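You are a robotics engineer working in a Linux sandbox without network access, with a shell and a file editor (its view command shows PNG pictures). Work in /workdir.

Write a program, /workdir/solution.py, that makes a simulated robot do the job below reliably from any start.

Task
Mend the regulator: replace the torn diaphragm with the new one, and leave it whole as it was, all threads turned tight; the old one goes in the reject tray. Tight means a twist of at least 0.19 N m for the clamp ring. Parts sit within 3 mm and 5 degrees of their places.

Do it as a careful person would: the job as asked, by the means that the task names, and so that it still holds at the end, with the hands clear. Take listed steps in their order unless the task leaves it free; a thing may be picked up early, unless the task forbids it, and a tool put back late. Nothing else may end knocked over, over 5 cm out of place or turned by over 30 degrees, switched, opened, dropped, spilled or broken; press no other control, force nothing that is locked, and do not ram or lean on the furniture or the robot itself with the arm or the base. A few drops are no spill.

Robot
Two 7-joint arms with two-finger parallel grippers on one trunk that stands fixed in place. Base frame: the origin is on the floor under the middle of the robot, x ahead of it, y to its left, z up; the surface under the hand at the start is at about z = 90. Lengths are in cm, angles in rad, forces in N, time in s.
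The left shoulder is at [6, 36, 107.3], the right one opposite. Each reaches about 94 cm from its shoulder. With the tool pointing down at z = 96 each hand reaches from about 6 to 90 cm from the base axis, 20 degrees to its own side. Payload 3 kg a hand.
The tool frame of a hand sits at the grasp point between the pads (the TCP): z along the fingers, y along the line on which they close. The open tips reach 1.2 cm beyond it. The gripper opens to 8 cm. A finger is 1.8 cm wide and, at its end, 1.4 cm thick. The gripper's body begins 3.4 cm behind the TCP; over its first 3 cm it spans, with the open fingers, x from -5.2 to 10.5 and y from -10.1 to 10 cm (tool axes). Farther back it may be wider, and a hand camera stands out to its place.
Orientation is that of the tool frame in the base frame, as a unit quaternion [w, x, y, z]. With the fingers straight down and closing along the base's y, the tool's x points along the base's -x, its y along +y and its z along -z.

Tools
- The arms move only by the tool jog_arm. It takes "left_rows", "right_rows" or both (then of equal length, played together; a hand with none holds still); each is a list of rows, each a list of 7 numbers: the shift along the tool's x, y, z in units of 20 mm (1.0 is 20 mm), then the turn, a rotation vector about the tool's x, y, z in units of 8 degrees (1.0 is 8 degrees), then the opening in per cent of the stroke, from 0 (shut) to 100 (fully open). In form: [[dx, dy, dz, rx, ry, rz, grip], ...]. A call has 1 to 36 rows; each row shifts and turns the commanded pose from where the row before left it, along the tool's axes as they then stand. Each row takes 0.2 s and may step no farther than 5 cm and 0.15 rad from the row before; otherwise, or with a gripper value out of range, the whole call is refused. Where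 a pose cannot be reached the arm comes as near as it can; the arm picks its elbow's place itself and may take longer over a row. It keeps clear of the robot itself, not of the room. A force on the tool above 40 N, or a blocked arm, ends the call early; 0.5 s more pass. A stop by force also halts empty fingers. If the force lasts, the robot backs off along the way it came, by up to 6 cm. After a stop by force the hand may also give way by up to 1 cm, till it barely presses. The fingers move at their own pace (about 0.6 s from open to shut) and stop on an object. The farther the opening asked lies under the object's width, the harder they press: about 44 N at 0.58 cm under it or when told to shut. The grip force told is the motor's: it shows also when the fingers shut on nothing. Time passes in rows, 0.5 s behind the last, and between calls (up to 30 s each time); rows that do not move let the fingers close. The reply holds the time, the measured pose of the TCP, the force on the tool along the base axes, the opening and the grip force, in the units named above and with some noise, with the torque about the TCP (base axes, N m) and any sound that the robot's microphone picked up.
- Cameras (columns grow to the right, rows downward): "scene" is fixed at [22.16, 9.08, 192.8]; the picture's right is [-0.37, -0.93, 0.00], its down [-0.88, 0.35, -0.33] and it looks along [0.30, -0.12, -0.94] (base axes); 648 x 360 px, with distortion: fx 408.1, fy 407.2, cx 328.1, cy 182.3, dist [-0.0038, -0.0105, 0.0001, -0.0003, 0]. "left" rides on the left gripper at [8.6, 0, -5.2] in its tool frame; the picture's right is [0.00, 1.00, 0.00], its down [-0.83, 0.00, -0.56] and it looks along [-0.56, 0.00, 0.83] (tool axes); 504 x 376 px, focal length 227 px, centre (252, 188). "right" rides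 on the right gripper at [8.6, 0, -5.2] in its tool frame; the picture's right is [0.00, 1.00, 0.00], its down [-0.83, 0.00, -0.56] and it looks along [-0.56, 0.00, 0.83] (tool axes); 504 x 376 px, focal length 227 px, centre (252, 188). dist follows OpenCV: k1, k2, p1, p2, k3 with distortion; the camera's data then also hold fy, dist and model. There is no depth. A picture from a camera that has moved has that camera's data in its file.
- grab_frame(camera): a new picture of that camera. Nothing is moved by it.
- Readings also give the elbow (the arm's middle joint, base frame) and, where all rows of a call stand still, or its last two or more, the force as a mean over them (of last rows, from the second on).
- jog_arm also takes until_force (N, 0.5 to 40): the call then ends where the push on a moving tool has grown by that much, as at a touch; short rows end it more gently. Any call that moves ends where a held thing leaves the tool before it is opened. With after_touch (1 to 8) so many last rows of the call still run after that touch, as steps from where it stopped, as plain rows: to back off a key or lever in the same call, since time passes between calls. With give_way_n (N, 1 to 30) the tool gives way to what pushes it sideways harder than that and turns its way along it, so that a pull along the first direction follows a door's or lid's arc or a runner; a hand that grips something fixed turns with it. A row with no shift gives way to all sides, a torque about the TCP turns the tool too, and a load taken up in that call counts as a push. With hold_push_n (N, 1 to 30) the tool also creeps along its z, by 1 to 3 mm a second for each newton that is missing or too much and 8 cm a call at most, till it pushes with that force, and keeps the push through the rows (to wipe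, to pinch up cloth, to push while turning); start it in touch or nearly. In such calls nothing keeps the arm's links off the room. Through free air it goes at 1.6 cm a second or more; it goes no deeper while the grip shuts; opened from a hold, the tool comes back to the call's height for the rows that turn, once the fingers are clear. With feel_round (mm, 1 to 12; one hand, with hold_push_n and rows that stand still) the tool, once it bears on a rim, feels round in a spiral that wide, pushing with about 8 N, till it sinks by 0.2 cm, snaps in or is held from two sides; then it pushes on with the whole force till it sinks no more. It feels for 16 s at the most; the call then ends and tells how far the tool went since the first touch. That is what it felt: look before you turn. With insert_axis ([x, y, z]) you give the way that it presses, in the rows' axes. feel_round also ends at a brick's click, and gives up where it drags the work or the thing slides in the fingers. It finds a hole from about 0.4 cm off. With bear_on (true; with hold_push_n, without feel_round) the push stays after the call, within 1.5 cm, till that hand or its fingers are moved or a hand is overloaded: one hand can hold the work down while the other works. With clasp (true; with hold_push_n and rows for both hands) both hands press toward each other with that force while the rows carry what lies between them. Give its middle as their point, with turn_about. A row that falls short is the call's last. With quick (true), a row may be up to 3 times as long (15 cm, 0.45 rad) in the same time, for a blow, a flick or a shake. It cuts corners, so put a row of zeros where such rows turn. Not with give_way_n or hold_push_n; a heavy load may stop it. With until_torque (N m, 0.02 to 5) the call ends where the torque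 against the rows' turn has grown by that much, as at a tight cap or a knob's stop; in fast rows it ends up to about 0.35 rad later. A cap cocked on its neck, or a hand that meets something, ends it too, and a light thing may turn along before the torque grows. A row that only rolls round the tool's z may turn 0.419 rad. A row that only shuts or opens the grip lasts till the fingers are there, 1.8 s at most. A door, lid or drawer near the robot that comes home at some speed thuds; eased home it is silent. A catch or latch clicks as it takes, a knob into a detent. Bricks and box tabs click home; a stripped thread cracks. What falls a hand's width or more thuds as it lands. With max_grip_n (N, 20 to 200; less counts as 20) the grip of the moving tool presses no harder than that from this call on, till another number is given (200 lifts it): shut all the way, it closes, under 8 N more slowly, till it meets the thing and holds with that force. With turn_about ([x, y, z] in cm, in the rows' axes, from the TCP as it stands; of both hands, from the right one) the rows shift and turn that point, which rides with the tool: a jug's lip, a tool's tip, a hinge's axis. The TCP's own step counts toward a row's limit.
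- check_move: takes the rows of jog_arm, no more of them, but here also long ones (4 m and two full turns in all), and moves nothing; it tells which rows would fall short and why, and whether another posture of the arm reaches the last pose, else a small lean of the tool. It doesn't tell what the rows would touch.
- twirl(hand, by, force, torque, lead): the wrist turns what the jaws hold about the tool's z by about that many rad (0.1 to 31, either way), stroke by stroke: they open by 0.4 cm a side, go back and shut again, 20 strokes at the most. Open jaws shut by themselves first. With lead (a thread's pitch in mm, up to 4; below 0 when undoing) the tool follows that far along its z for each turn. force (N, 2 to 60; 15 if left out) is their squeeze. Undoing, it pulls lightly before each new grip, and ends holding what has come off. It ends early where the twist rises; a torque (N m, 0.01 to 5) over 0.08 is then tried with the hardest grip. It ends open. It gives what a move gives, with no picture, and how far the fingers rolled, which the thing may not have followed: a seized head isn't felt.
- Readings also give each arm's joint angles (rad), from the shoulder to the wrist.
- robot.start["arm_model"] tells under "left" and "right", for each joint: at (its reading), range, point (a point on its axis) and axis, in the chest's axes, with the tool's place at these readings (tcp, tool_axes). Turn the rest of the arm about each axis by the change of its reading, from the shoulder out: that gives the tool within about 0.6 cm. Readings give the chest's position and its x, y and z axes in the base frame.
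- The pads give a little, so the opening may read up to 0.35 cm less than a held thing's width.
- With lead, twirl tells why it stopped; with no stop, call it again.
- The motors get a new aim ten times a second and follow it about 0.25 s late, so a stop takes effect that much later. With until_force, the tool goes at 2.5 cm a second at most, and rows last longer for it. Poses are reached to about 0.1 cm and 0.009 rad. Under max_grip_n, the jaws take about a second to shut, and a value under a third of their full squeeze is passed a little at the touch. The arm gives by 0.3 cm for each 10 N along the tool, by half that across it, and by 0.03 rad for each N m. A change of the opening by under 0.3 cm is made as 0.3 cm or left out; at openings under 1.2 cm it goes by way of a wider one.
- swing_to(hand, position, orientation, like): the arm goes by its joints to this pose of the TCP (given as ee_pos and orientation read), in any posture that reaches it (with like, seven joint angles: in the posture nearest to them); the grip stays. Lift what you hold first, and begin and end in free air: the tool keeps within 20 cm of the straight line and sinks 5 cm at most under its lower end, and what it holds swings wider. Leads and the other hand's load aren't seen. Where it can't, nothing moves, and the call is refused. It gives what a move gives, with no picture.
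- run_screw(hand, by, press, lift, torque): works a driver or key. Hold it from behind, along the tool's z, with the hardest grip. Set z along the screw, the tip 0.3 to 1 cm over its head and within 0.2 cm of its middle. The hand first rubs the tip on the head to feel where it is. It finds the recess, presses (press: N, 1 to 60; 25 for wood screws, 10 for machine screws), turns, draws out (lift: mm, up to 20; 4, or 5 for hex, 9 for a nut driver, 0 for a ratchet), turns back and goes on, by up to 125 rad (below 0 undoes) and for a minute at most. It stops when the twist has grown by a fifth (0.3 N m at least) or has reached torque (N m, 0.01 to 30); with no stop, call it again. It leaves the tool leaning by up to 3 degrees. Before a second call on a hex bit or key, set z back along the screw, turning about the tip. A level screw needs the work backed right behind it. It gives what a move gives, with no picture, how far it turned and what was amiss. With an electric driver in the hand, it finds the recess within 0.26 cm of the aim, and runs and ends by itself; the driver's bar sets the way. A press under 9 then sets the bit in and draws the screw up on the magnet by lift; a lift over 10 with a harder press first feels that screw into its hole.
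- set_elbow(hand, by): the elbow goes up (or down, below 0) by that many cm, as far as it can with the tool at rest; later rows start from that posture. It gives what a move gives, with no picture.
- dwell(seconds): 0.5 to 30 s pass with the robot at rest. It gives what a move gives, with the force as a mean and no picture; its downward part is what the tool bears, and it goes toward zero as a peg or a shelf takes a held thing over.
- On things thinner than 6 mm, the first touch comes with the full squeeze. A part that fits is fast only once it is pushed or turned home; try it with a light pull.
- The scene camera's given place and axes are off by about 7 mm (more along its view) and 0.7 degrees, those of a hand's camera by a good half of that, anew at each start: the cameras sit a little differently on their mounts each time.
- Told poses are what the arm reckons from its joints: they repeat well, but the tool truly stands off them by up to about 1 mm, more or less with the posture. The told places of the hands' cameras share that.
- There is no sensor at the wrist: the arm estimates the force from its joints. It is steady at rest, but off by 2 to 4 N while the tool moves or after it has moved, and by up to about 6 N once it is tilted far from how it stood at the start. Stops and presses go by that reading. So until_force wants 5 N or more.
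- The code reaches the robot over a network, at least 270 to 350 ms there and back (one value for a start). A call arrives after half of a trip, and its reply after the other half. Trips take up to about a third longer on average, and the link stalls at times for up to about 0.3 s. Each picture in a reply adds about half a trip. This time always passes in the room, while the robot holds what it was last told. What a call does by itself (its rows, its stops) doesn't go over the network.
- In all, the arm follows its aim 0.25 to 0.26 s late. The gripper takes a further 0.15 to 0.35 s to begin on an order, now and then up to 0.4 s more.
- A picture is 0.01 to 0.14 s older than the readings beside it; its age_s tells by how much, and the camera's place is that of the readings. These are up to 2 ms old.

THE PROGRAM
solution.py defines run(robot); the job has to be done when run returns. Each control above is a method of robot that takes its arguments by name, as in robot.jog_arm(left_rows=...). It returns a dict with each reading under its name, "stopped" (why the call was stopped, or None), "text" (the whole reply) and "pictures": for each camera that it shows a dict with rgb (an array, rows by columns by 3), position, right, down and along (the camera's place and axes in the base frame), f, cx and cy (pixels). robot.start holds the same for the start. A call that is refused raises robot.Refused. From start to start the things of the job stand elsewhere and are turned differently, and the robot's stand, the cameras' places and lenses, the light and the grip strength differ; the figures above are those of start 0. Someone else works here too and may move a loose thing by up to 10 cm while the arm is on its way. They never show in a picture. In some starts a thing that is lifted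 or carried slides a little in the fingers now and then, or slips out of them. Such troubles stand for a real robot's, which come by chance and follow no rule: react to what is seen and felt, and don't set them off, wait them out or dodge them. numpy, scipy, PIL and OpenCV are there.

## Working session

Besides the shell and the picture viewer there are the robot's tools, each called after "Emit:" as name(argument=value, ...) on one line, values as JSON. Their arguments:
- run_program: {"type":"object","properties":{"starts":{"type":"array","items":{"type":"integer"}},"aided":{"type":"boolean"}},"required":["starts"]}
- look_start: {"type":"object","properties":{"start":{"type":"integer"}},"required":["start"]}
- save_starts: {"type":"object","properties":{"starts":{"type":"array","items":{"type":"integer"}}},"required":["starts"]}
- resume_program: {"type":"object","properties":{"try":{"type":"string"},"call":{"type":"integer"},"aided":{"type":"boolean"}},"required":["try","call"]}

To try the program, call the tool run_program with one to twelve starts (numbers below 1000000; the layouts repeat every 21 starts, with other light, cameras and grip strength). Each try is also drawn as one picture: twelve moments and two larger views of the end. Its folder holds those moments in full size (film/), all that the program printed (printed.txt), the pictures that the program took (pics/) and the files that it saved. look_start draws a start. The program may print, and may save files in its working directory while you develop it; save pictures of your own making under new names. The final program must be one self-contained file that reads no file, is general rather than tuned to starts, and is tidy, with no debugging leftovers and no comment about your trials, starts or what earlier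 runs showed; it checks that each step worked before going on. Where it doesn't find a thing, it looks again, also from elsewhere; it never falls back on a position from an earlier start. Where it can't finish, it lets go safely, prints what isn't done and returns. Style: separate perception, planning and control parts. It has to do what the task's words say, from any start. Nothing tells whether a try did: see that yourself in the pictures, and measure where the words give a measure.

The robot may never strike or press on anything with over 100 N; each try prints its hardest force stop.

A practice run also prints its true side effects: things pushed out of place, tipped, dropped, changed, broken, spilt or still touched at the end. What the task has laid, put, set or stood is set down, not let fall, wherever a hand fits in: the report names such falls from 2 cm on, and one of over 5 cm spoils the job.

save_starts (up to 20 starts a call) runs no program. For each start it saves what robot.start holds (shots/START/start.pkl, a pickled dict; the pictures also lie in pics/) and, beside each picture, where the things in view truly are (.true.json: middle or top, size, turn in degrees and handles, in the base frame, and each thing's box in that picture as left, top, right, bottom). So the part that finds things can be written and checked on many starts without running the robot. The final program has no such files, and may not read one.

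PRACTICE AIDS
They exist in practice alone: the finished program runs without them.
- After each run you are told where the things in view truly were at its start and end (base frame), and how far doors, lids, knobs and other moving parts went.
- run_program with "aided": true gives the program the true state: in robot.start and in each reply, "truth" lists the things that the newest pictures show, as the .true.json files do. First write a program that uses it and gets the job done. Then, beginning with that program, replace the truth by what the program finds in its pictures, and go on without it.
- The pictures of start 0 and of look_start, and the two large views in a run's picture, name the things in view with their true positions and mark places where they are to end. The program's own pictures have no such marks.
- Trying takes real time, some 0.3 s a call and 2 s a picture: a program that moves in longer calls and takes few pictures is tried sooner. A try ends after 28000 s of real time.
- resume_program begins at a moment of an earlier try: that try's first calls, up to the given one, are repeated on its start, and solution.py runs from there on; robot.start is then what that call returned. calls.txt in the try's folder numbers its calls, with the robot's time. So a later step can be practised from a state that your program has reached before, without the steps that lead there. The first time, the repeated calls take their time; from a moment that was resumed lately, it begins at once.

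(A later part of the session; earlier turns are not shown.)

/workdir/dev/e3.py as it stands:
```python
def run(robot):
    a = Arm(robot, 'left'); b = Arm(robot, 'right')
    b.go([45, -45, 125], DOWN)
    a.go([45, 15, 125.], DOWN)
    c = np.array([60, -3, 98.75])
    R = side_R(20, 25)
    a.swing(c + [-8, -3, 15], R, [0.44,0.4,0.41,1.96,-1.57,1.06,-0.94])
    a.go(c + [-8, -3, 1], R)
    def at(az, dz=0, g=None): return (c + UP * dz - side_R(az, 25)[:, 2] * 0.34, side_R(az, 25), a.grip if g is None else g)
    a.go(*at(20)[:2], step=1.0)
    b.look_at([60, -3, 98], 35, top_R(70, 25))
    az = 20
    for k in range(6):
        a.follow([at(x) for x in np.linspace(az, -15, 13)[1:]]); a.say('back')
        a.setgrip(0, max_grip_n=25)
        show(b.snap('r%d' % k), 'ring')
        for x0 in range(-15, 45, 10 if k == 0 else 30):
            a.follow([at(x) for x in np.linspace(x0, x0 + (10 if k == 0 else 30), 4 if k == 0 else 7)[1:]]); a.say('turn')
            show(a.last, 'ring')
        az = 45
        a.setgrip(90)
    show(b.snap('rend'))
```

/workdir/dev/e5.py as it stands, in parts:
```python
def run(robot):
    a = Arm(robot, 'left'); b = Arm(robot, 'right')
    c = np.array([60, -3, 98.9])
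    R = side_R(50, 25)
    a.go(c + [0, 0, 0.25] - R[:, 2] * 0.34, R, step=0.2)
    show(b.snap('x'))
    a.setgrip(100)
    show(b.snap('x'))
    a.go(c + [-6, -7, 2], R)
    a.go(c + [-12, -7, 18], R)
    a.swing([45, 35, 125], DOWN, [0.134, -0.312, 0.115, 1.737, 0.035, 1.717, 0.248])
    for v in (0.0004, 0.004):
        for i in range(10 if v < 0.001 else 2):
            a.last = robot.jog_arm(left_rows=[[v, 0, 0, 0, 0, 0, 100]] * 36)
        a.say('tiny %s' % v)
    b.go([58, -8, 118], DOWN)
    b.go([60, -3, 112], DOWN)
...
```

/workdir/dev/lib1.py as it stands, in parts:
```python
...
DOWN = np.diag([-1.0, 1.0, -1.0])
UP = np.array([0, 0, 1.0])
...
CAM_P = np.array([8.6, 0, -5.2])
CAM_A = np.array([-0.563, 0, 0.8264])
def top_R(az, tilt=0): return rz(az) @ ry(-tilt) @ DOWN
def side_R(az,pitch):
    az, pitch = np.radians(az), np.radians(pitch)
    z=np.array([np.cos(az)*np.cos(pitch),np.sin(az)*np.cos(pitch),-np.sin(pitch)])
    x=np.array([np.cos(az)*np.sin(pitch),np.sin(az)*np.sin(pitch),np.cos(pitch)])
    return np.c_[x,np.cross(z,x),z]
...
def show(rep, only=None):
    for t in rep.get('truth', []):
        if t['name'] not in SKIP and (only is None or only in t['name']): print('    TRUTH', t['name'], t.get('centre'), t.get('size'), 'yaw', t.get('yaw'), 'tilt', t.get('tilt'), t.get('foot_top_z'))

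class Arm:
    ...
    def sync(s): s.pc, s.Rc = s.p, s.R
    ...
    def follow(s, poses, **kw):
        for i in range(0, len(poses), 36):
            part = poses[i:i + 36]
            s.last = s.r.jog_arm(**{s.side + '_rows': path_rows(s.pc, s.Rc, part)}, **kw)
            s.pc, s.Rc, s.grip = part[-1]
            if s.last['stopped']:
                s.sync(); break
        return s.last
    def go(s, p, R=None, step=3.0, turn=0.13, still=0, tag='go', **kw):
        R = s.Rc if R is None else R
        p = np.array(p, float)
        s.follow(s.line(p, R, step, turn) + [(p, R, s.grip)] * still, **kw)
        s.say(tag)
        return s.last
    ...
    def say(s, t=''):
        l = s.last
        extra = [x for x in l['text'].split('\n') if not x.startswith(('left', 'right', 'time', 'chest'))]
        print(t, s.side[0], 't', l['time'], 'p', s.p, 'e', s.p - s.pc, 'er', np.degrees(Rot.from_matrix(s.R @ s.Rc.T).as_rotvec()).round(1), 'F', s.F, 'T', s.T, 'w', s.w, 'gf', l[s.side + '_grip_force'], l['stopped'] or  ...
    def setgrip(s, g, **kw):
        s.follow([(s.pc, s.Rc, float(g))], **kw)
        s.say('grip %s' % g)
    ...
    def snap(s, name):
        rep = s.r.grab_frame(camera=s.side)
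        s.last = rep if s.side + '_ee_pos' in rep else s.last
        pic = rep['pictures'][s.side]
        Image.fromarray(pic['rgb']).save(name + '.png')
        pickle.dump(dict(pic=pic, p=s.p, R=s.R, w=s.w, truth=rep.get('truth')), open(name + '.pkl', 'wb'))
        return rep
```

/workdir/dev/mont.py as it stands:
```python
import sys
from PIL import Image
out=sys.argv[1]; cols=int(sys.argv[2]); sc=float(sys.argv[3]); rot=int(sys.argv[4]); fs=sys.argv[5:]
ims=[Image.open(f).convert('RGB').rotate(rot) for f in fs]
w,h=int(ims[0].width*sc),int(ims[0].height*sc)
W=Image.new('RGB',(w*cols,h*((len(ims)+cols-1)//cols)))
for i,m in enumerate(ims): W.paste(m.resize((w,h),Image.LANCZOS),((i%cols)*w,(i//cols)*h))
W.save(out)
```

View /tmp/m.png

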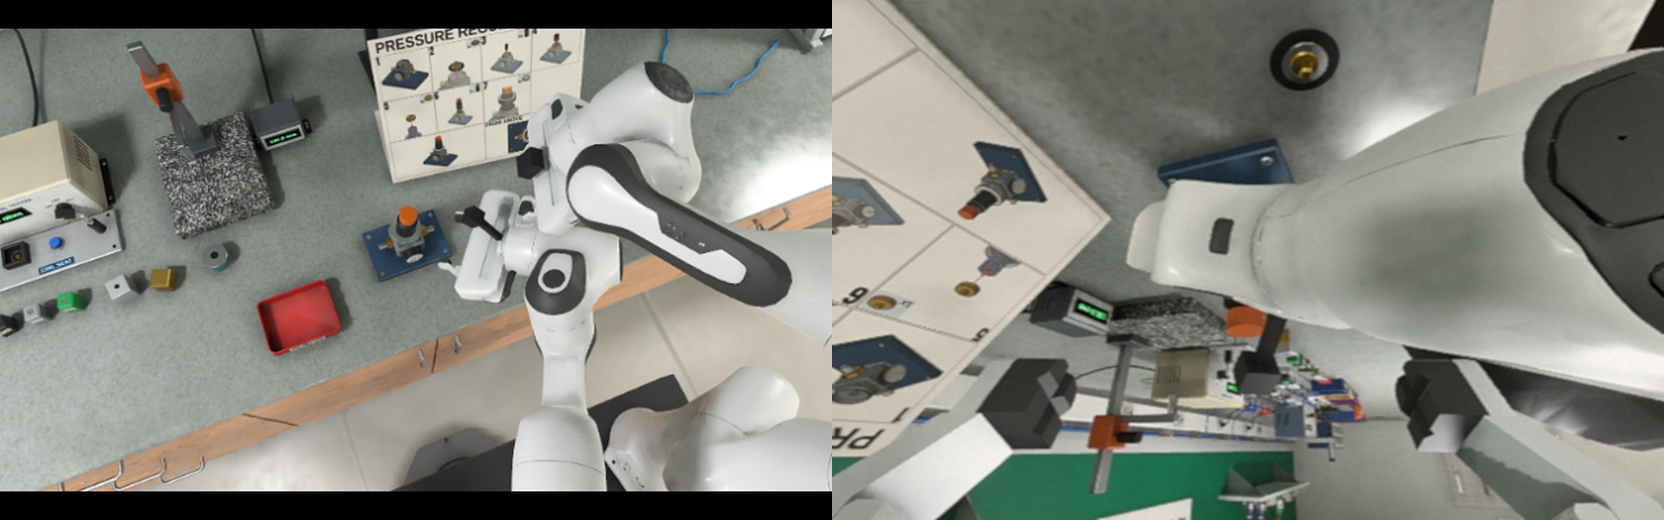

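```bash
cd /workdir; python3 - <<'EOF'
s=open('dev/e5.py').read()
i=s.index("    R = side_R(50, 25)"); j=s.index("    a.go(c + [-6")
s=s[:i]+'''    b.go([45, -45, 125], DOWN)
    a.last = b.last; a.sync(); a.grip = 90
    c = np.array([60, -3, 99.1])
    def at(az, dz=0, g=None): return (c + UP * dz - side_R(az, 25)[:, 2] * 0.34, side_R(az, 25), a.grip if g is None else g)
    a.follow([at(x) for x in np.linspace(50, -20, 13)[1:]]); a.say('back')
    a.setgrip(0, max_grip_n=25)
    a.follow([at(x) for x in np.linspace(-20, 50, 13)[1:]]); a.say('turn')
    show(a.snap('x'))
    a.follow([at(50, 0.15), at(50, 0.3), at(50, 0.3), at(50, 0.3)]); a.say('pull')
    show(a.snap('x'))
    a.follow([at(50, 0.05)])
    a.setgrip(100)
    R = side_R(50, 25)
    show(a.snap('x'))
'''+s[j:]
open('dev/e5.py','w').write(s)
EOF
cat dev/lib1.py dev/e5.py > solution.py
```

```text
(no output)
```

Emit:
resume_program(try="006_start0", call=117, aided=true)

```text
start 0: the program ran to its end; ended at 409 s after 55 calls; force stops 0; side effects: none; picture: runs/008_start0/film.png
truly, at the start (base frame, cm): new diaphragm middle [50.9, -16.9, 90.9], turned 58.0 degrees; regulator bonnet middle [60.0, -3.0, 102.0], turned -90.0 degrees; clamp ring middle [60.0, -3.0, 98.4], turned -90.0 degrees; reject tray top [53.0, 22.0, 90.4], turned -90.0 degrees; height gauge slider middle [95.1, 30.0, 112.7], slid to 0.0 (shut 0.0, open 12.9); leaflet middle [81.6, -27.4, 103.3], turned -97.0 degrees; reject tray middle [53.0, 22.0, 91.5], turned -90.0 degrees; cylinder piston middle [71.0, 34.0, 91.5], turned -90.0 degrees; brass test block middle [70.0, 45.0, 91.8], turned -110.0 degrees
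truly, at the end (base frame, cm): thin spring middle [60.0, -3.0, 99.8], turned -90.0 degrees; wide spring middle [60.0, -3.0, 99.7], turned -90.0 degrees; spring plate middle [60.0, -2.9, 101.8], turned -89.0 degrees; regulator bonnet middle [60.0, -25.0, 94.1], turned -97.0 degrees; clamp ring middle [60.0, -24.9, 90.7], turned -50.0 degrees; torn diaphragm middle [60.0, -3.0, 98.5], turned -90.0 degrees; reject tray top [53.0, 22.0, 90.4], turned -90.0 degrees; leaflet middle [81.6, -27.4, 103.3], turned -97.0 degrees; reject tray middle [53.0, 22.0, 91.5], turned -90.0 degrees; cylinder piston middle [71.0, 34.0, 91.5], turned -90.0 degrees; brass test block middle [70.0, 45.0, 91.8], turned -110.0 degrees
truly, parts that move: height gauge slider slides from 0 (shut) to 129 (open) mm: 0 at the start, 0 to 0 on the way, 0 at the end
 yaw 58.0 tilt 0 [90.0, 91.9]
    TRUTH wide spring [60.0, -3.0, 99.7] [2.7, 2.7, 3.4] yaw -90.0 tilt 0 [98.0, 101.4]
    TRUTH spring plate [60.0, -2.9, 101.8] [2.7, 2.7, 2.0] yaw -89.0 tilt 0 [100.8, 102.8]
    TRUTH regulator bonnet [60.0, -25.0, 94.1] [4.5, 4.5, 8.3] yaw -97.0 tilt 0 [90.0, 98.3]
    TRUTH clamp ring [60.0, -24.9, 90.7] [6.0, 6.0, 1.5] yaw -50.0 tilt 0 [90.0, 91.5]
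    TRUTH torn diaphragm [60.0, -3.0, 98.5] [4.4, 4.4, 1.9] yaw -90.0 tilt 0 [97.6, 99.5]
go r t 397.2 p [ 59.63  -2.98 112.89] e [ 0.04  0.02 -0.11] er [-0.  -0.2  0. ] F [-0.6 -0.7 -0.1] T [-0.05  0.04  0.17] w 7.99 gf 0.1  
go r t 399.1 p [ 56.98  -2.95 112.84] e [ 0.05  0.05 -0.16] er [-0.3 -0.   0. ] F [-1.1 -1.8  0.5] T [0.05 0.05 0.11] w 7.99 gf 0.1  
go r t 400.6 p [ 56.98  -2.93 105.97] e [ 0.05  0.07 -0.16] er [-0.2  0.1 -0.1] F [-0.8 -1.5 -0.2] T [ 0.   -0.11  0.24] w 7.99 gf 0.1  
    TRUTH thin spring [60.0, -3.0, 99.8] [1.5, 1.5, 3.1] yaw -90.0 tilt 0 [98.2, 101.4]
    TRUTH wide spring [60.0, -3.0, 99.7] [2.7, 2.7, 3.4] yaw -90.0 tilt 0 [98.0, 101.4]
    TRUTH spring plate [60.0, -2.9, 101.8] [2.7, 2.7, 2.0] yaw -89.0 tilt 0 [100.8, 102.8]
    TRUTH regulator bonnet [60.0, -25.0, 94.1] [4.5, 4.5, 8.3] yaw -97.0 tilt 0 [90.0, 98.3]
    TRUTH clamp ring [60.0, -24.9, 90.7] [6.0, 6.0, 1.5] yaw -50.0 tilt 0 [90.0, 91.5]
    TRUTH torn diaphragm [60.0, -3.0, 98.5] [4.4, 4.4, 1.9] yaw -90.0 tilt 0 [97.6, 99.5]
go r t 402.6 p [ 56.93  -2.93 112.88] e [-0.    0.07 -0.12] er [-0.3  0.2  0. ] F [-0.5 -1.8 -0.7] T [0.14 0.09 0.25] w 7.99 gf 0.0  
go r t 405.4 p [ 58.5   -5.56 112.95] e [ 0.03  0.09 -0.05] er [-0.1  0.2  0.1] F [-0.9 -0.5  0.6] T [ 0.08 -0.14  0.19] w 7.99 gf 0.0  
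go r t 406.9 p [ 58.46  -5.59 106.07] e [-0.01  0.06 -0.06] er [0.1 0.1 0.2] F [ 1.  -2.3 -0.5] T [0.31 0.03 0.16] w 7.99 gf 0.2  
    TRUTH thin spring [60.0, -3.0, 99.8] [1.5, 1.5, 3.1] yaw -90.0 tilt 0 [98.2, 101.4]
    TRUTH wide spring [60.0, -3.0, 99.7] [2.7, 2.7, 3.4] yaw -90.0 tilt 0 [98.0, 101.4]
    TRUTH spring plate [60.0, -2.9, 101.8] [2.7, 2.7, 2.0] yaw -89.0 tilt 0 [100.8, 102.8]
    TRUTH regulator bonnet [60.0, -25.0, 94.1] [4.5, 4.5, 8.3] yaw -97.0 tilt 0 [90.0, 98.3]
    TRUTH clamp ring [60.0, -24.9, 90.7] [6.0, 6.0, 1.5] yaw -50.0 tilt 0 [90.0, 91.5]
    TRUTH torn diaphragm [60.0, -3.0, 98.5] [4.4, 4.4, 1.9] yaw -90.0 tilt 0 [97.6, 99.5]
go r t 408.9 p [ 58.46  -5.65 112.98] e [-0.01  0.   -0.02] er [-0.1  0.3  0.1] F [ 2.  -0.8 -1.7] T [-0.04  0.05  0.16] w 7.99 gf 0.0
```

```bash
cd /workdir; grep -vE "new diaph" runs/008_start0/printed.txt | cut -c1-150 | head -48;  python3 dev/mont.py /tmp/m.png 3 1.3 180 runs/008_start0/{b1,b3,b5,s0,s1,s2}.png
```

```text
go r t 239.6 p [ 45.07 -45.03 124.94] e [ 0.07 -0.03 -0.06] er [-0.   0.3 -0.2] F [ 0.  -1.  -0.1] T [ 0.09 -0.01  0.16] w 7.99 gf 0.1  
back l t 242.9 p [59.58 -2.49 99.2 ] e [-0.13  0.4  -0.04] er [ 0.2 -0.6  0.2] F [ 0.2 -1.4 -0.6] T [-0.12 -0.02 -0.03] w 7.25 gf 0.1  
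grip 0 l t 244.8 p [59.42 -2.78 99.21] e [-0.29  0.11 -0.03] er [ 0.2 -0.4 -0. ] F [-1.8 -7.4  0.4] T [-0.07  0.11 -0.15] w 5.96 gf 21.7  
turn l t 248.0 p [59.59 -3.44 99.22] e [-0.21 -0.2  -0.02] er [-0.1 -0.4 -0.1] F [  1.8 -11.8   2.7] T [-0.34  0.09 -0.18] w 5.96 gf 21.2  
    TRUTH regulator bonnet [60.0, -3.0, 102.0] [4.5, 4.5, 8.3] yaw -90.0 tilt 0 [97.8, 106.1]
    TRUTH clamp ring [60.0, -3.0, 98.9] [6.0, 6.0, 1.5] yaw -54.0 tilt 1 [98.1, 99.7]
pull l t 250.3 p [59.57 -3.27 99.58] e [-0.23 -0.03  0.04] er [-0.2 -0.4  0.3] F [-0.3 -8.3  3. ] T [-0.26 -0.13 -0.21] w 5.96 gf 21.4  
    TRUTH regulator bonnet [59.9, -2.6, 102.1] [4.5, 4.5, 8.3] yaw -89.0 tilt 4 [97.8, 106.5]
    TRUTH clamp ring [60.0, -2.8, 99.2] [6.0, 6.0, 1.5] yaw -54.0 tilt 1 [98.5, 100.0]
grip 100 l t 254.5 p [59.7  -3.31 99.3 ] e [-0.1  -0.07  0.01] er [ 0.2 -0.2  0.3] F [-0.3  0.2  0.5] T [-0.18 -0.06  0.03] w 7.99 gf 0.1  
    TRUTH regulator bonnet [60.0, -3.0, 102.0] [4.5, 4.5, 8.3] yaw -97.0 tilt 0 [97.8, 106.1]
    TRUTH clamp ring [60.0, -3.0, 98.9] [6.0, 6.0, 1.5] yaw -50.0 tilt 0 [98.1, 99.6]
go l t 256.8 p [ 53.93  -9.62 100.94] e [-0.07  0.38 -0.16] er [ 0.2 -0.2  0.3] F [-1.7  0.9  1.4] T [-0.13 -0.04 -0.2 ] w 7.99 gf 0.1  
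go l t 258.8 p [ 47.84  -9.77 116.95] e [-0.16  0.23 -0.15] er [ 0.5 -0.2  0.6] F [-1.  -0.7  0. ] T [-0.05 -0.08 -0.05] w 7.99 gf 0.0  
swing l t 263.3 p [ 45.01  35.01 124.96] e [ 0.01  0.01 -0.04] er [-0.2  0.2 -0.1] F [ 0.1 -0.7 -2. ] T [0.14 0.03 0.06] w 7.99 gf 0.1  
tiny 0.0004 l t 343.8 p [ 45.03  35.   124.97] e [ 0.03  0.   -0.03] er [-0.2  0.2 -0.1] F [ 0.3 -0.8 -1.9] T [0.19 0.06 0.07] w 7.99 gf 0.0  
tiny 0.004 l t 359.9 p [ 44.28  35.05 124.96] e [-0.72  0.05 -0.04] er [-0.2  0.2 -0.1] F [ 0.1 -0.3 -1.8] T [0.21 0.14 0.02] w 7.99 gf 0.0  
go r t 363.8 p [ 57.99  -8.08 117.92] e [-0.01 -0.08 -0.08] er [0.2 0.3 0. ] F [-0.9 -1.3 -0.4] T [ 0.19 -0.13  0.15] w 7.99 gf 0.1  
go r t 365.2 p [ 60.01  -3.   112.02] e [0.01 0.   0.02] er [0.2 0.3 0. ] F [-0.5 -0.2 -0.8] T [ 0.03 -0.02  0.22] w 7.99 gf 0.0  
    TRUTH regulator bonnet [60.0, -3.0, 102.0] [4.5, 4.5, 8.3] yaw -97.0 tilt 0 [97.8, 106.1]
    TRUTH clamp ring [60.0, -3.0, 98.9] [6.0, 6.0, 1.5] yaw -50.0 tilt 0 [98.1, 99.6]
go r t 368.0 p [ 59.94  -3.01 103.37] e [-0.06 -0.01  0.07] er [0.2 0.2 0. ] F [-0.2 -0.5 -0.5] T [ 0.01 -0.1   0.17] w 7.99 gf 0.0  
grip 0 r t 371.2 p [ 59.96  -3.03 103.33] e [-0.04 -0.03  0.03] er [0.2 0.2 0. ] F [-0.1 -0.5 -0.7] T [ 0.01 -0.08  0.18] w 3.74 gf 27.1  
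go r t 373.3 p [ 59.96  -3.03 105.98] e [-0.04 -0.03 -0.02] er [0.2 0.2 0. ] F [-1.1  0.7 -1.3] T [-0.14 -0.03  0.01] w 3.74 gf 27.3  
    TRUTH regulator bonnet [60.0, -3.0, 104.6] [4.5, 4.5, 8.3] yaw -97.0 tilt 0 [100.5, 108.8]
    TRUTH clamp ring [60.0, -3.0, 101.0] [6.0, 6.0, 1.5] yaw -50.0 tilt 0 [100.3, 101.8]
    TRUTH torn diaphragm [60.0, -3.0, 98.5] [4.4, 4.4, 1.9] yaw -90.0 tilt 0 [97.6, 99.5]
go r t 376.1 p [ 59.98  -3.05 113.04] e [-0.02 -0.05  0.04] er [0.2 0.2 0. ] F [-0.8 -0.3 -1.2] T [-0.01 -0.14  0.14] w 3.74 gf 27.5  
    TRUTH wide spring [60.0, -3.0, 99.7] [2.7, 2.7, 3.4] yaw -90.0 tilt 0 [98.0, 101.4]
    TRUTH spring plate [60.0, -2.9, 101.8] [2.7, 2.7, 2.0] yaw -89.0 tilt 0 [100.8, 102.8]
    TRUTH regulator bonnet [60.0, -3.0, 111.7] [4.5, 4.5, 8.3] yaw -97.0 tilt 0 [107.5, 115.8]
    TRUTH clamp ring [60.0, -3.0, 108.1] [6.0, 6.0, 1.5] yaw -50.0 tilt 0 [107.3, 108.8]
    TRUTH torn diaphragm [60.0, -3.0, 98.5] [4.4, 4.4, 1.9] yaw -90.0 tilt 0 [97.6, 99.5]
go r t 379.8 p [ 59.99 -25.04 112.97] e [-0.01 -0.04 -0.03] er [0.3 0.2 0. ] F [-1.8 -0.7 -0.9] T [ 0.1  -0.12  0.23] w 3.74 gf 27.1  
go r t 382.4 p [ 59.96 -24.97  96.53] e [-0.04  0.03  0.03] er [0.2 0.2 0. ] F [-3.1 -1.5  0.6] T [ 0.1  -0.4   0.17] w 3.74 gf 27.2  
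go r t 385.1 p [ 59.96 -24.98  95.49] e [0. 0. 0.] er [0. 0. 0.] F [-0.1 -1.6 -1.1] T [ 0.2  -0.15  0.17] w 3.74 gf 27.5 stopped in row 9 (right hand)
    TRUTH regulator bonnet [60.0, -25.0, 94.2] [4.5, 4.5, 8.3] yaw -97.0 tilt 0 [90.0, 98.3]
    TRUTH clamp ring [60.0, -24.9, 90.7] [6.0, 6.0, 1.5] yaw -50.0 tilt 0 [90.0, 91.5]
grip 100 r t 387.4 p [ 59.97 -24.98  95.49] e [0.01 0.   0.  ] er [0. 0. 0.] F [ 0.  -1.5 -1.1] T [ 0.21 -0.12  0.17] w 7.99 gf 0.0  
    TRUTH regulator bonnet [60.0, -25.0, 94.1] [4.5, 4.5, 8.3] yaw -97.0 tilt 0 [90.0, 98.3]
    TRUTH clamp ring [60.0, -24.9, 90.7] [6.0, 6.0, 1.5] yaw -50.0 tilt 0 [90.0, 91.5]
go r t 390.6 p [ 60.02 -24.92 111.98] e [ 0.02  0.08 -0.02] er [0. 0. 0.] F [-2.4  1.9  0.3] T [-0.13 -0.22  0.16] w 7.99 gf 0.1  
go r t 391.7 p [ 60.02 -24.97 112.99] e [ 0.02  0.03 -0.01] er [0. 0. 0.] F [ 1.   0.1 -1. ] T [0.03 0.18 0.19] w 7.99 gf 0.2  
go r t 394.1 p [ 59.56  -2.95 112.94] e [-0.03  0.05 -0.06] er [ 0.   0.2 -0. ] F [-1.1 -0.4 -1.1] T [ 0.03 -0.13  0.17] w 7.99 gf 0.1  
go r t 395.4 p [ 59.63  -2.98 108.44] e [ 0.04  0.02 -0.08] er [-0.  -0.1  0. ] F [-0.9 -1.6  0.8] T [ 0.14 -0.02  0.13] w 7.99 gf 0.1  
    TRUTH wide spring [60.0, -3.0, 99.7] [2.7, 2.7, 3.4] yaw -90.0 tilt 0 [98.0, 101.4]
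    TRUTH spring plate [60.0, -2.9, 101.8] [2.7, 2.7, 2.0] yaw -89.0 tilt 0 [100.8, 102.8]
    TRUTH regulator bonnet [60.0, -25.0, 94.1] [4.5, 4.5, 8.3] yaw -97.0 tilt 0 [90.0, 98.3]
```

View /tmp/m.png

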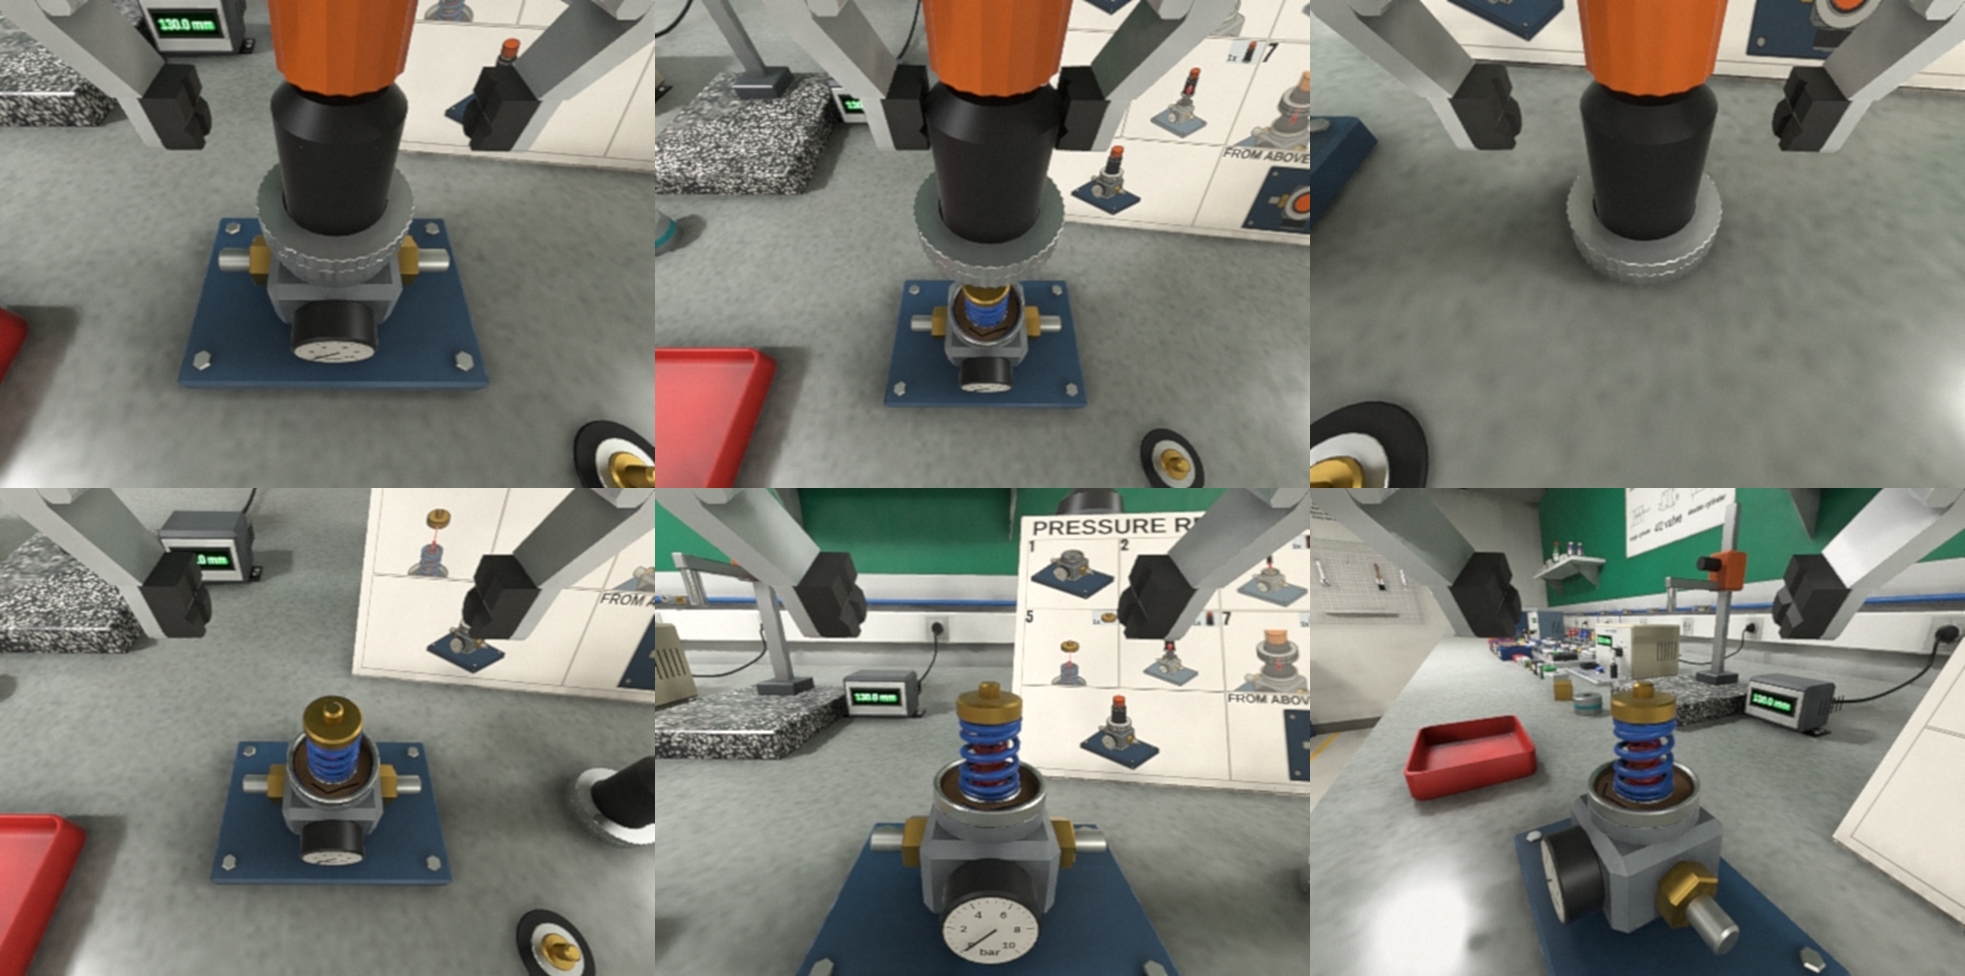

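```bash
cd /workdir; tail -1 runs/008_start0/calls.txt; cat > dev/e6.py <<'EOF'
def run(robot):
    a = Arm(robot, 'left'); b = Arm(robot, 'right')
    a.go([45, 35, 125], top_R(45))
    for v in (0.003, -0.0045):
        for i in range(3):
            a.last = robot.jog_arm(left_rows=[[v, 0, 0, 0, 0, 0, 100]] * 36)
        a.say('tiny %s' % v)
        a.sync()
    for v in (0.0004, 0.002, 0.005):
        for i in range(3):
            a.last = robot.jog_arm(left_rows=[[0, 0, 0, 0, 0, v, 100]] * 36)
        a.say('tinyrot %s expect %s' % (v, v * 108 * 8))
        a.sync()
    def views(name, c, d=13):
        for i, (az, tilt) in enumerate(((0, 0), (0, 40))):
            R = top_R(az, tilt)
            p = np.array(c) - R @ CAM_A * d - R @ CAM_P
            b.go([p[0], p[1], 108], R)
            b.go(p, R)
            rep = b.snap('%s%d' % (name, i))
            b.go([p[0], p[1], 108], R)
        show(rep)
    def move(z, to, dz, name):
        b.go([60, -3, 108], DOWN)
        b.go([60, -3, z], DOWN, step=1.5)
        b.setgrip(0, max_grip_n=20)
        b.go([60, -3, z + 5], step=0.7)
        b.go([60, -3, 108], step=1.5)
        show(b.snap(name + '_held'))
        b.go([*to, 108], step=2)
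        b.go([*to, z - dz + 1], step=2)
        b.go([*to, z - dz + 0.03], step=0.3)
        b.setgrip(50)
        show(b.snap(name + '_put'))
        b.go([*to, 108], step=2)
    b.setgrip(55)
    move(102.2, (54, -33), 10.8, 'plate')
    views('noplate', [60, -3, 100])
    move(100.5, (60, -36), 8.0, 'wide')
    views('nowide', [60, -3, 99.5])
    move(100.7, (66, -34), 8.2, 'thin')
    views('nothin', [60, -3, 98.5])
    move(99.7, (54, -25), 7.6, 'torn')
    views('empty', [60, -3, 98])
EOF
cat dev/lib1.py dev/e6.py > solution.py
```

```text
172 408.9 s jog_arm
```

Emit:
resume_program(try="008_start0", call=172, aided=true)

```text
start 0: the program ran to its end; ended at 675 s after 97 calls; force stops 1, the hardest at 40 N; side effects: none; picture: runs/009_start0/film.png
truly, at the start (base frame, cm): new diaphragm middle [50.9, -16.9, 90.9], turned 58.0 degrees; regulator bonnet middle [60.0, -3.0, 102.0], turned -90.0 degrees; clamp ring middle [60.0, -3.0, 98.4], turned -90.0 degrees; reject tray top [53.0, 22.0, 90.4], turned -90.0 degrees; height gauge slider middle [95.1, 30.0, 112.7], slid to 0.0 (shut 0.0, open 12.9); leaflet middle [81.6, -27.4, 103.3], turned -97.0 degrees; reject tray middle [53.0, 22.0, 91.5], turned -90.0 degrees; cylinder piston middle [71.0, 34.0, 91.5], turned -90.0 degrees; brass test block middle [70.0, 45.0, 91.8], turned -110.0 degrees
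truly, at the end (base frame, cm): wide spring middle [66.2, -34.1, 91.7], turned -90.0 degrees; spring plate middle [53.9, -33.0, 91.0], turned -89.0 degrees; regulator bonnet middle [60.2, -24.4, 94.1], turned -97.0 degrees; clamp ring middle [60.2, -24.4, 90.7], turned -50.0 degrees; torn diaphragm middle [60.0, -3.0, 98.5], turned -90.0 degrees; reject tray top [53.0, 22.0, 90.4], turned -90.0 degrees; reject tray middle [53.0, 22.0, 91.5], turned -90.0 degrees; leaflet middle [81.6, -27.4, 103.3], turned -97.0 degrees; cylinder piston middle [71.0, 34.0, 91.5], turned -90.0 degrees; brass test block middle [70.0, 45.0, 91.8], turned -110.0 degrees
truly, parts that move: height gauge slider slides from 0 (shut) to 129 (open) mm: 0 at the start, 0 to 0 on the way, 0 at the end; first cupboard right door turns from 0 (shut) to 100 (open) degrees: 0 at the start, 0 to 0 on the way, 0 at the end
w the measured one']
go r t 659.0 p [ 54.41 -24.96  93.54] e [0.41 0.04 1.41] er [ 0.6 -2.6 -0.1] F [ 1.2 -3.1 26.2] T [ 0.05 -1.16  0.07] w 1.52 gf 18.3  ['stops so far: 1, the hardest at 40 N']
grip 50 r t 660.4 p [ 54.37 -24.95  93.55] e [0.37 0.05 1.42] er [ 0.5 -2.5 -0.1] F [ 2.4 -2.1 25.6] T [-0.01 -1.    0.07] w 4.03 gf 0.0  ['stops so far: 1, the hardest at 40 N']
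    TRUTH new diaphragm [50.9, -16.9, 90.9] [4.4, 4.4, 1.9] yaw 58.0 tilt 0 [90.0, 91.9]
    TRUTH thin spring [54.5, -25.2, 91.6] [1.5, 1.5, 3.1] yaw -43.0 tilt 5 [90.0, 93.3]
    TRUTH wide spring [66.2, -34.1, 91.7] [2.7, 2.7, 3.4] yaw -90.0 tilt 0 [90.0, 93.4]
    TRUTH spring plate [53.9, -33.0, 91.0] [2.7, 2.7, 2.0] yaw -89.0 tilt 0 [90.0, 92.0]
    TRUTH regulator bonnet [60.2, -24.4, 94.2] [4.5, 4.5, 8.3] yaw -97.0 tilt 1 [90.0, 98.3]
    TRUTH clamp ring [60.2, -24.5, 90.7] [6.0, 6.0, 1.5] yaw -50.0 tilt 0 [90.0, 91.5]
    TRUTH first cupboard right door [42.8, -25.4, 51.3] None yaw None tilt None None
go r t 663.5 p [ 53.91 -24.98 107.92] e [-0.09  0.02 -0.08] er [ 0.   0.1 -0.1] F [-1.  -1.7 -1.9] T [-0.05 -0.13  0.09] w 4.03 gf 0.0  ['stops so far: 1, the hardest at 40 N']
go r t 666.0 p [ 61.22  -3.01 107.9 ] e [-0.06 -0.01 -0.1 ] er [-0.1 -0.1  0.1] F [-1.2 -0.1  0. ] T [-0.13 -0.14 -0.07] w 4.03 gf 0.0  ['stops so far: 1, the hardest at 40 N']
go r t 667.2 p [ 61.24  -3.07 103.49] e [-0.04 -0.07 -0.05] er [ 0.  -0.2  0.1] F [-1.4 -1.   1.1] T [-0.02 -0.18  0.05] w 4.03 gf 0.0  ['stops so far: 1, the hardest at 40 N']
go r t 669.2 p [ 61.27  -3.   107.95] e [-0.01  0.   -0.05] er [ 0.  -0.2  0.1] F [-2.6  0.3  0.4] T [-0.03 -0.28  0.1 ] w 4.03 gf 0.1  ['stops so far: 1, the hardest at 40 N']
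go r t 671.3 p [ 57.35  -3.04 107.91] e [-0.07 -0.04 -0.09] er [-0.1  0.  -0.1] F [-0.7 -0.5 -0.2] T [-0.05  0.11  0.06] w 4.03 gf 0.1  ['stops so far: 1, the hardest at 40 N']
go r t 672.7 p [ 57.38  -2.99 102.99] e [-0.04  0.01 -0.08] er [-0.2  0.1 -0.2] F [-0.2 -2.5  0.8] T [0.09 0.17 0.21] w 4.03 gf 0.1  ['stops so far: 1, the hardest at 40 N']
go r t 674.5 p [ 57.39  -3.   107.84] e [-0.03  0.   -0.16] er [-0.2  0.3 -0.2] F [-1.3 -1.9 -2.2] T [ 0.03 -0.17  0.19] w 4.03 gf 0.0  ['stops so far: 1, the hardest at 40 N']
    TRUTH regulator bonnet [60.2, -24.4, 94.1] [4.5, 4.5, 8.3] yaw -97.0 tilt 0 [90.0, 98.3]
    TRUTH clamp ring [60.2, -24.4, 90.7] [6.0, 6.0, 1.5] yaw -50.0 tilt 0 [90.0, 91.5]
    TRUTH torn diaphragm [60.0, -3.0, 98.5] [4.4, 4.4, 1.9] yaw -90.0 tilt 0 [97.6, 99.5]
```

```bash
cd /workdir; grep -E "tiny|grip|stop|TRUTH (thin|wide|spring)" runs/009_start0/printed.txt | cut -c1-250 | head -42;  python3 dev/mont.py /tmp/m.png 3 1.3 180 runs/009_start0/{plate_held,plate_put,noplate1,wide_held,nowide1,nothin1}.png
```

```text
tiny 0.003 l t 435.3 p [ 44.26  34.31 124.95] e [-0.74 -0.69 -0.05] er [ 0.1  0.  -0.1] F [ 0.3 -0.4 -1.6] T [ 0.13  0.17 -0.07] w 7.99 gf 0.0  
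tiny -0.0045 l t 459.4 p [ 44.92  35.04 124.97] e [0.66 0.73 0.02] er [0. 0. 0.] F [-1.7 -0.9 -3. ] T [ 0.02 -0.24 -0.01] w 7.99 gf 0.0  
tinyrot 0.0004 expect 0.3456 l t 483.6 p [ 44.92  35.04 124.97] e [0. 0. 0.] er [0. 0. 0.] F [-1.8 -1.1 -3.1] T [ 0.02 -0.23  0.01] w 7.99 gf 0.0  
tinyrot 0.002 expect 1.728 l t 507.8 p [ 44.96  35.02 124.98] e [ 0.04 -0.02  0.01] er [ 0.  -0.1 -2. ] F [-1.2  0.3 -1.8] T [-0.05 -0.11 -0.09] w 7.99 gf 0.1  
tinyrot 0.005 expect 4.32 l t 531.9 p [ 44.96  35.02 124.98] e [0. 0. 0.] er [-0.   0.1 -4.5] F [-0.2  0.7 -1.7] T [-0.03  0.1  -0.07] w 7.99 gf 0.0  
grip 55 r t 534.0 p [ 58.47  -5.63 112.93] e [ 0.    0.02 -0.04] er [ 0.1 -0.1 -0. ] F [ 1.1 -1.4 -2.1] T [-0.03 -0.07  0.17] w 4.48 gf 0.1  
grip 0 r t 540.8 p [ 60.07  -2.93 102.19] e [ 0.07  0.07 -0.01] er [-0.1 -0.5 -0.2] F [-1.3  1.9 -0.9] T [-0.21 -0.25  0.15] w 2.7 gf 16.9  
    TRUTH thin spring [60.0, -3.0, 99.8] [1.5, 1.5, 3.1] yaw -90.0 tilt 0 [98.2, 101.4]
    TRUTH wide spring [60.0, -2.9, 99.7] [2.7, 2.7, 3.4] yaw -90.0 tilt 0 [98.0, 101.4]
    TRUTH spring plate [59.9, -3.0, 107.5] [2.7, 2.7, 2.0] yaw -89.0 tilt 0 [106.5, 108.5]
grip 50 r t 554.3 p [ 53.99 -33.04  91.38] e [-0.01 -0.04 -0.05] er [-0.1 -0.3 -0.2] F [-0.4 -2.4  0.4] T [0.3  0.08 0.14] w 4.0 gf 0.0  
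    TRUTH spring plate [53.9, -33.0, 91.0] [2.7, 2.7, 2.0] yaw -89.0 tilt 0 [90.0, 92.0]
    TRUTH thin spring [60.0, -3.0, 99.8] [1.5, 1.5, 3.1] yaw -90.0 tilt 0 [98.2, 101.4]
    TRUTH wide spring [60.0, -2.9, 99.7] [2.7, 2.7, 3.4] yaw -90.0 tilt 0 [98.0, 101.4]
grip 0 r t 574.3 p [ 59.96  -3.03 100.44] e [-0.04 -0.03 -0.06] er [ 0.1 -0.5  0. ] F [-0.7  0.  -0.2] T [-0.07  0.13  0.3 ] w 2.66 gf 17.2  
go r t 578.1 p [ 59.94  -3.05 108.02] e [0. 0. 0.] er [0. 0. 0.] F [-1.  -0.3 -1.6] T [-0.16 -0.07  0.06] w 2.29 gf 0.1 stopped in row 2 (right hand): the held thing left the tool; the commanded pose is now the measured one ['stopped in row 2 (right 
    TRUTH thin spring [60.0, -3.0, 99.8] [1.5, 1.5, 3.1] yaw -90.0 tilt 0 [98.2, 101.4]
    TRUTH wide spring [60.0, -3.1, 99.7] [2.7, 2.7, 3.4] yaw -89.0 tilt 0 [98.0, 101.4]
grip 50 r t 590.0 p [ 59.99 -36.    92.62] e [-0.01  0.    0.09] er [0.1 0.  0.1] F [0.3 0.1 0. ] T [-0.08  0.03  0.16] w 4.0 gf 0.0  
    TRUTH spring plate [53.9, -33.0, 91.0] [2.7, 2.7, 2.0] yaw -89.0 tilt 0 [90.0, 92.0]
    TRUTH thin spring [60.0, -3.0, 99.8] [1.5, 1.5, 3.1] yaw -90.0 tilt 0 [98.2, 101.4]
    TRUTH wide spring [60.0, -3.1, 99.7] [2.7, 2.7, 3.4] yaw -89.0 tilt 0 [98.0, 101.4]
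grip 0 r t 609.9 p [ 59.97  -3.01 100.77] e [-0.03 -0.01  0.07] er [-0.1 -0.  -0.2] F [-0.8 -0.7 -1.5] T [-0.04 -0.07  0.14] w 2.66 gf 17.4  
    TRUTH thin spring [60.0, -3.0, 99.8] [1.5, 1.5, 3.1] yaw -90.0 tilt 0 [98.2, 101.4]
    TRUTH wide spring [59.9, -3.0, 105.3] [2.7, 2.7, 3.4] yaw -90.0 tilt 0 [103.5, 107.0]
grip 50 r t 625.2 p [ 66.3  -34.08  94.01] e [ 0.3  -0.08  1.48] er [ 0.  -0.6 -0. ] F [ 0.8 -1.2  0.5] T [0.02 0.14 0.24] w 4.03 gf 0.1  
    TRUTH wide spring [66.2, -34.1, 91.7] [2.7, 2.7, 3.4] yaw -90.0 tilt 0 [90.0, 93.4]
    TRUTH thin spring [60.0, -3.0, 99.8] [1.5, 1.5, 3.1] yaw -90.0 tilt 0 [98.2, 101.4]
grip 0 r t 646.5 p [60.1  -3.07 99.67] e [ 0.1  -0.07 -0.03] er [-0.1 -0.2  0.1] F [-0.2  0.7 -0.6] T [-0.14 -0.01  0.18] w 1.52 gf 17.3  
    TRUTH thin spring [60.0, -3.0, 108.1] [1.5, 1.5, 3.1] yaw -90.0 tilt 0 [106.5, 109.7]
go r t 656.9 p [ 54.23 -25.    93.76] e [0. 0. 0.] er [0. 0. 0.] F [0.  1.1 3.5] T [-0.25 -0.2   0.05] w 1.52 gf 18.6 stopped in row 8 (right hand): the force on the tool passed its limit at 40 N (the readings are from after the stop); the commanded 
go r t 659.0 p [ 54.41 -24.96  93.54] e [0.41 0.04 1.41] er [ 0.6 -2.6 -0.1] F [ 1.2 -3.1 26.2] T [ 0.05 -1.16  0.07] w 1.52 gf 18.3  ['stops so far: 1, the hardest at 40 N']
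grip 50 r t 660.4 p [ 54.37 -24.95  93.55] e [0.37 0.05 1.42] er [ 0.5 -2.5 -0.1] F [ 2.4 -2.1 25.6] T [-0.01 -1.    0.07] w 4.03 gf 0.0  ['stops so far: 1, the hardest at 40 N']
    TRUTH thin spring [54.5, -25.2, 91.6] [1.5, 1.5, 3.1] yaw -43.0 tilt 5 [90.0, 93.3]
    TRUTH wide spring [66.2, -34.1, 91.7] [2.7, 2.7, 3.4] yaw -90.0 tilt 0 [90.0, 93.4]
    TRUTH spring plate [53.9, -33.0, 91.0] [2.7, 2.7, 2.0] yaw -89.0 tilt 0 [90.0, 92.0]
go r t 663.5 p [ 53.91 -24.98 107.92] e [-0.09  0.02 -0.08] er [ 0.   0.1 -0.1] F [-1.  -1.7 -1.9] T [-0.05 -0.13  0.09] w 4.03 gf 0.0  ['stops so far: 1, the hardest at 40 N']
go r t 666.0 p [ 61.22  -3.01 107.9 ] e [-0.06 -0.01 -0.1 ] er [-0.1 -0.1  0.1] F [-1.2 -0.1  0. ] T [-0.13 -0.14 -0.07] w 4.03 gf 0.0  ['stops so far: 1, the hardest at 40 N']
go r t 667.2 p [ 61.24  -3.07 103.49] e [-0.04 -0.07 -0.05] er [ 0.  -0.2  0.1] F [-1.4 -1.   1.1] T [-0.02 -0.18  0.05] w 4.03 gf 0.0  ['stops so far: 1, the hardest at 40 N']
go r t 669.2 p [ 61.27  -3.   107.95] e [-0.01  0.   -0.05] er [ 0.  -0.2  0.1] F [-2.6  0.3  0.4] T [-0.03 -0.28  0.1 ] w 4.03 gf 0.1  ['stops so far: 1, the hardest at 40 N']
go r t 671.3 p [ 57.35  -3.04 107.91] e [-0.07 -0.04 -0.09] er [-0.1  0.  -0.1] F [-0.7 -0.5 -0.2] T [-0.05  0.11  0.06] w 4.03 gf 0.1  ['stops so far: 1, the hardest at 40 N']
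go r t 672.7 p [ 57.38  -2.99 102.99] e [-0.04  0.01 -0.08] er [-0.2  0.1 -0.2] F [-0.2 -2.5  0.8] T [0.09 0.17 0.21] w 4.03 gf 0.1  ['stops so far: 1, the hardest at 40 N']
```

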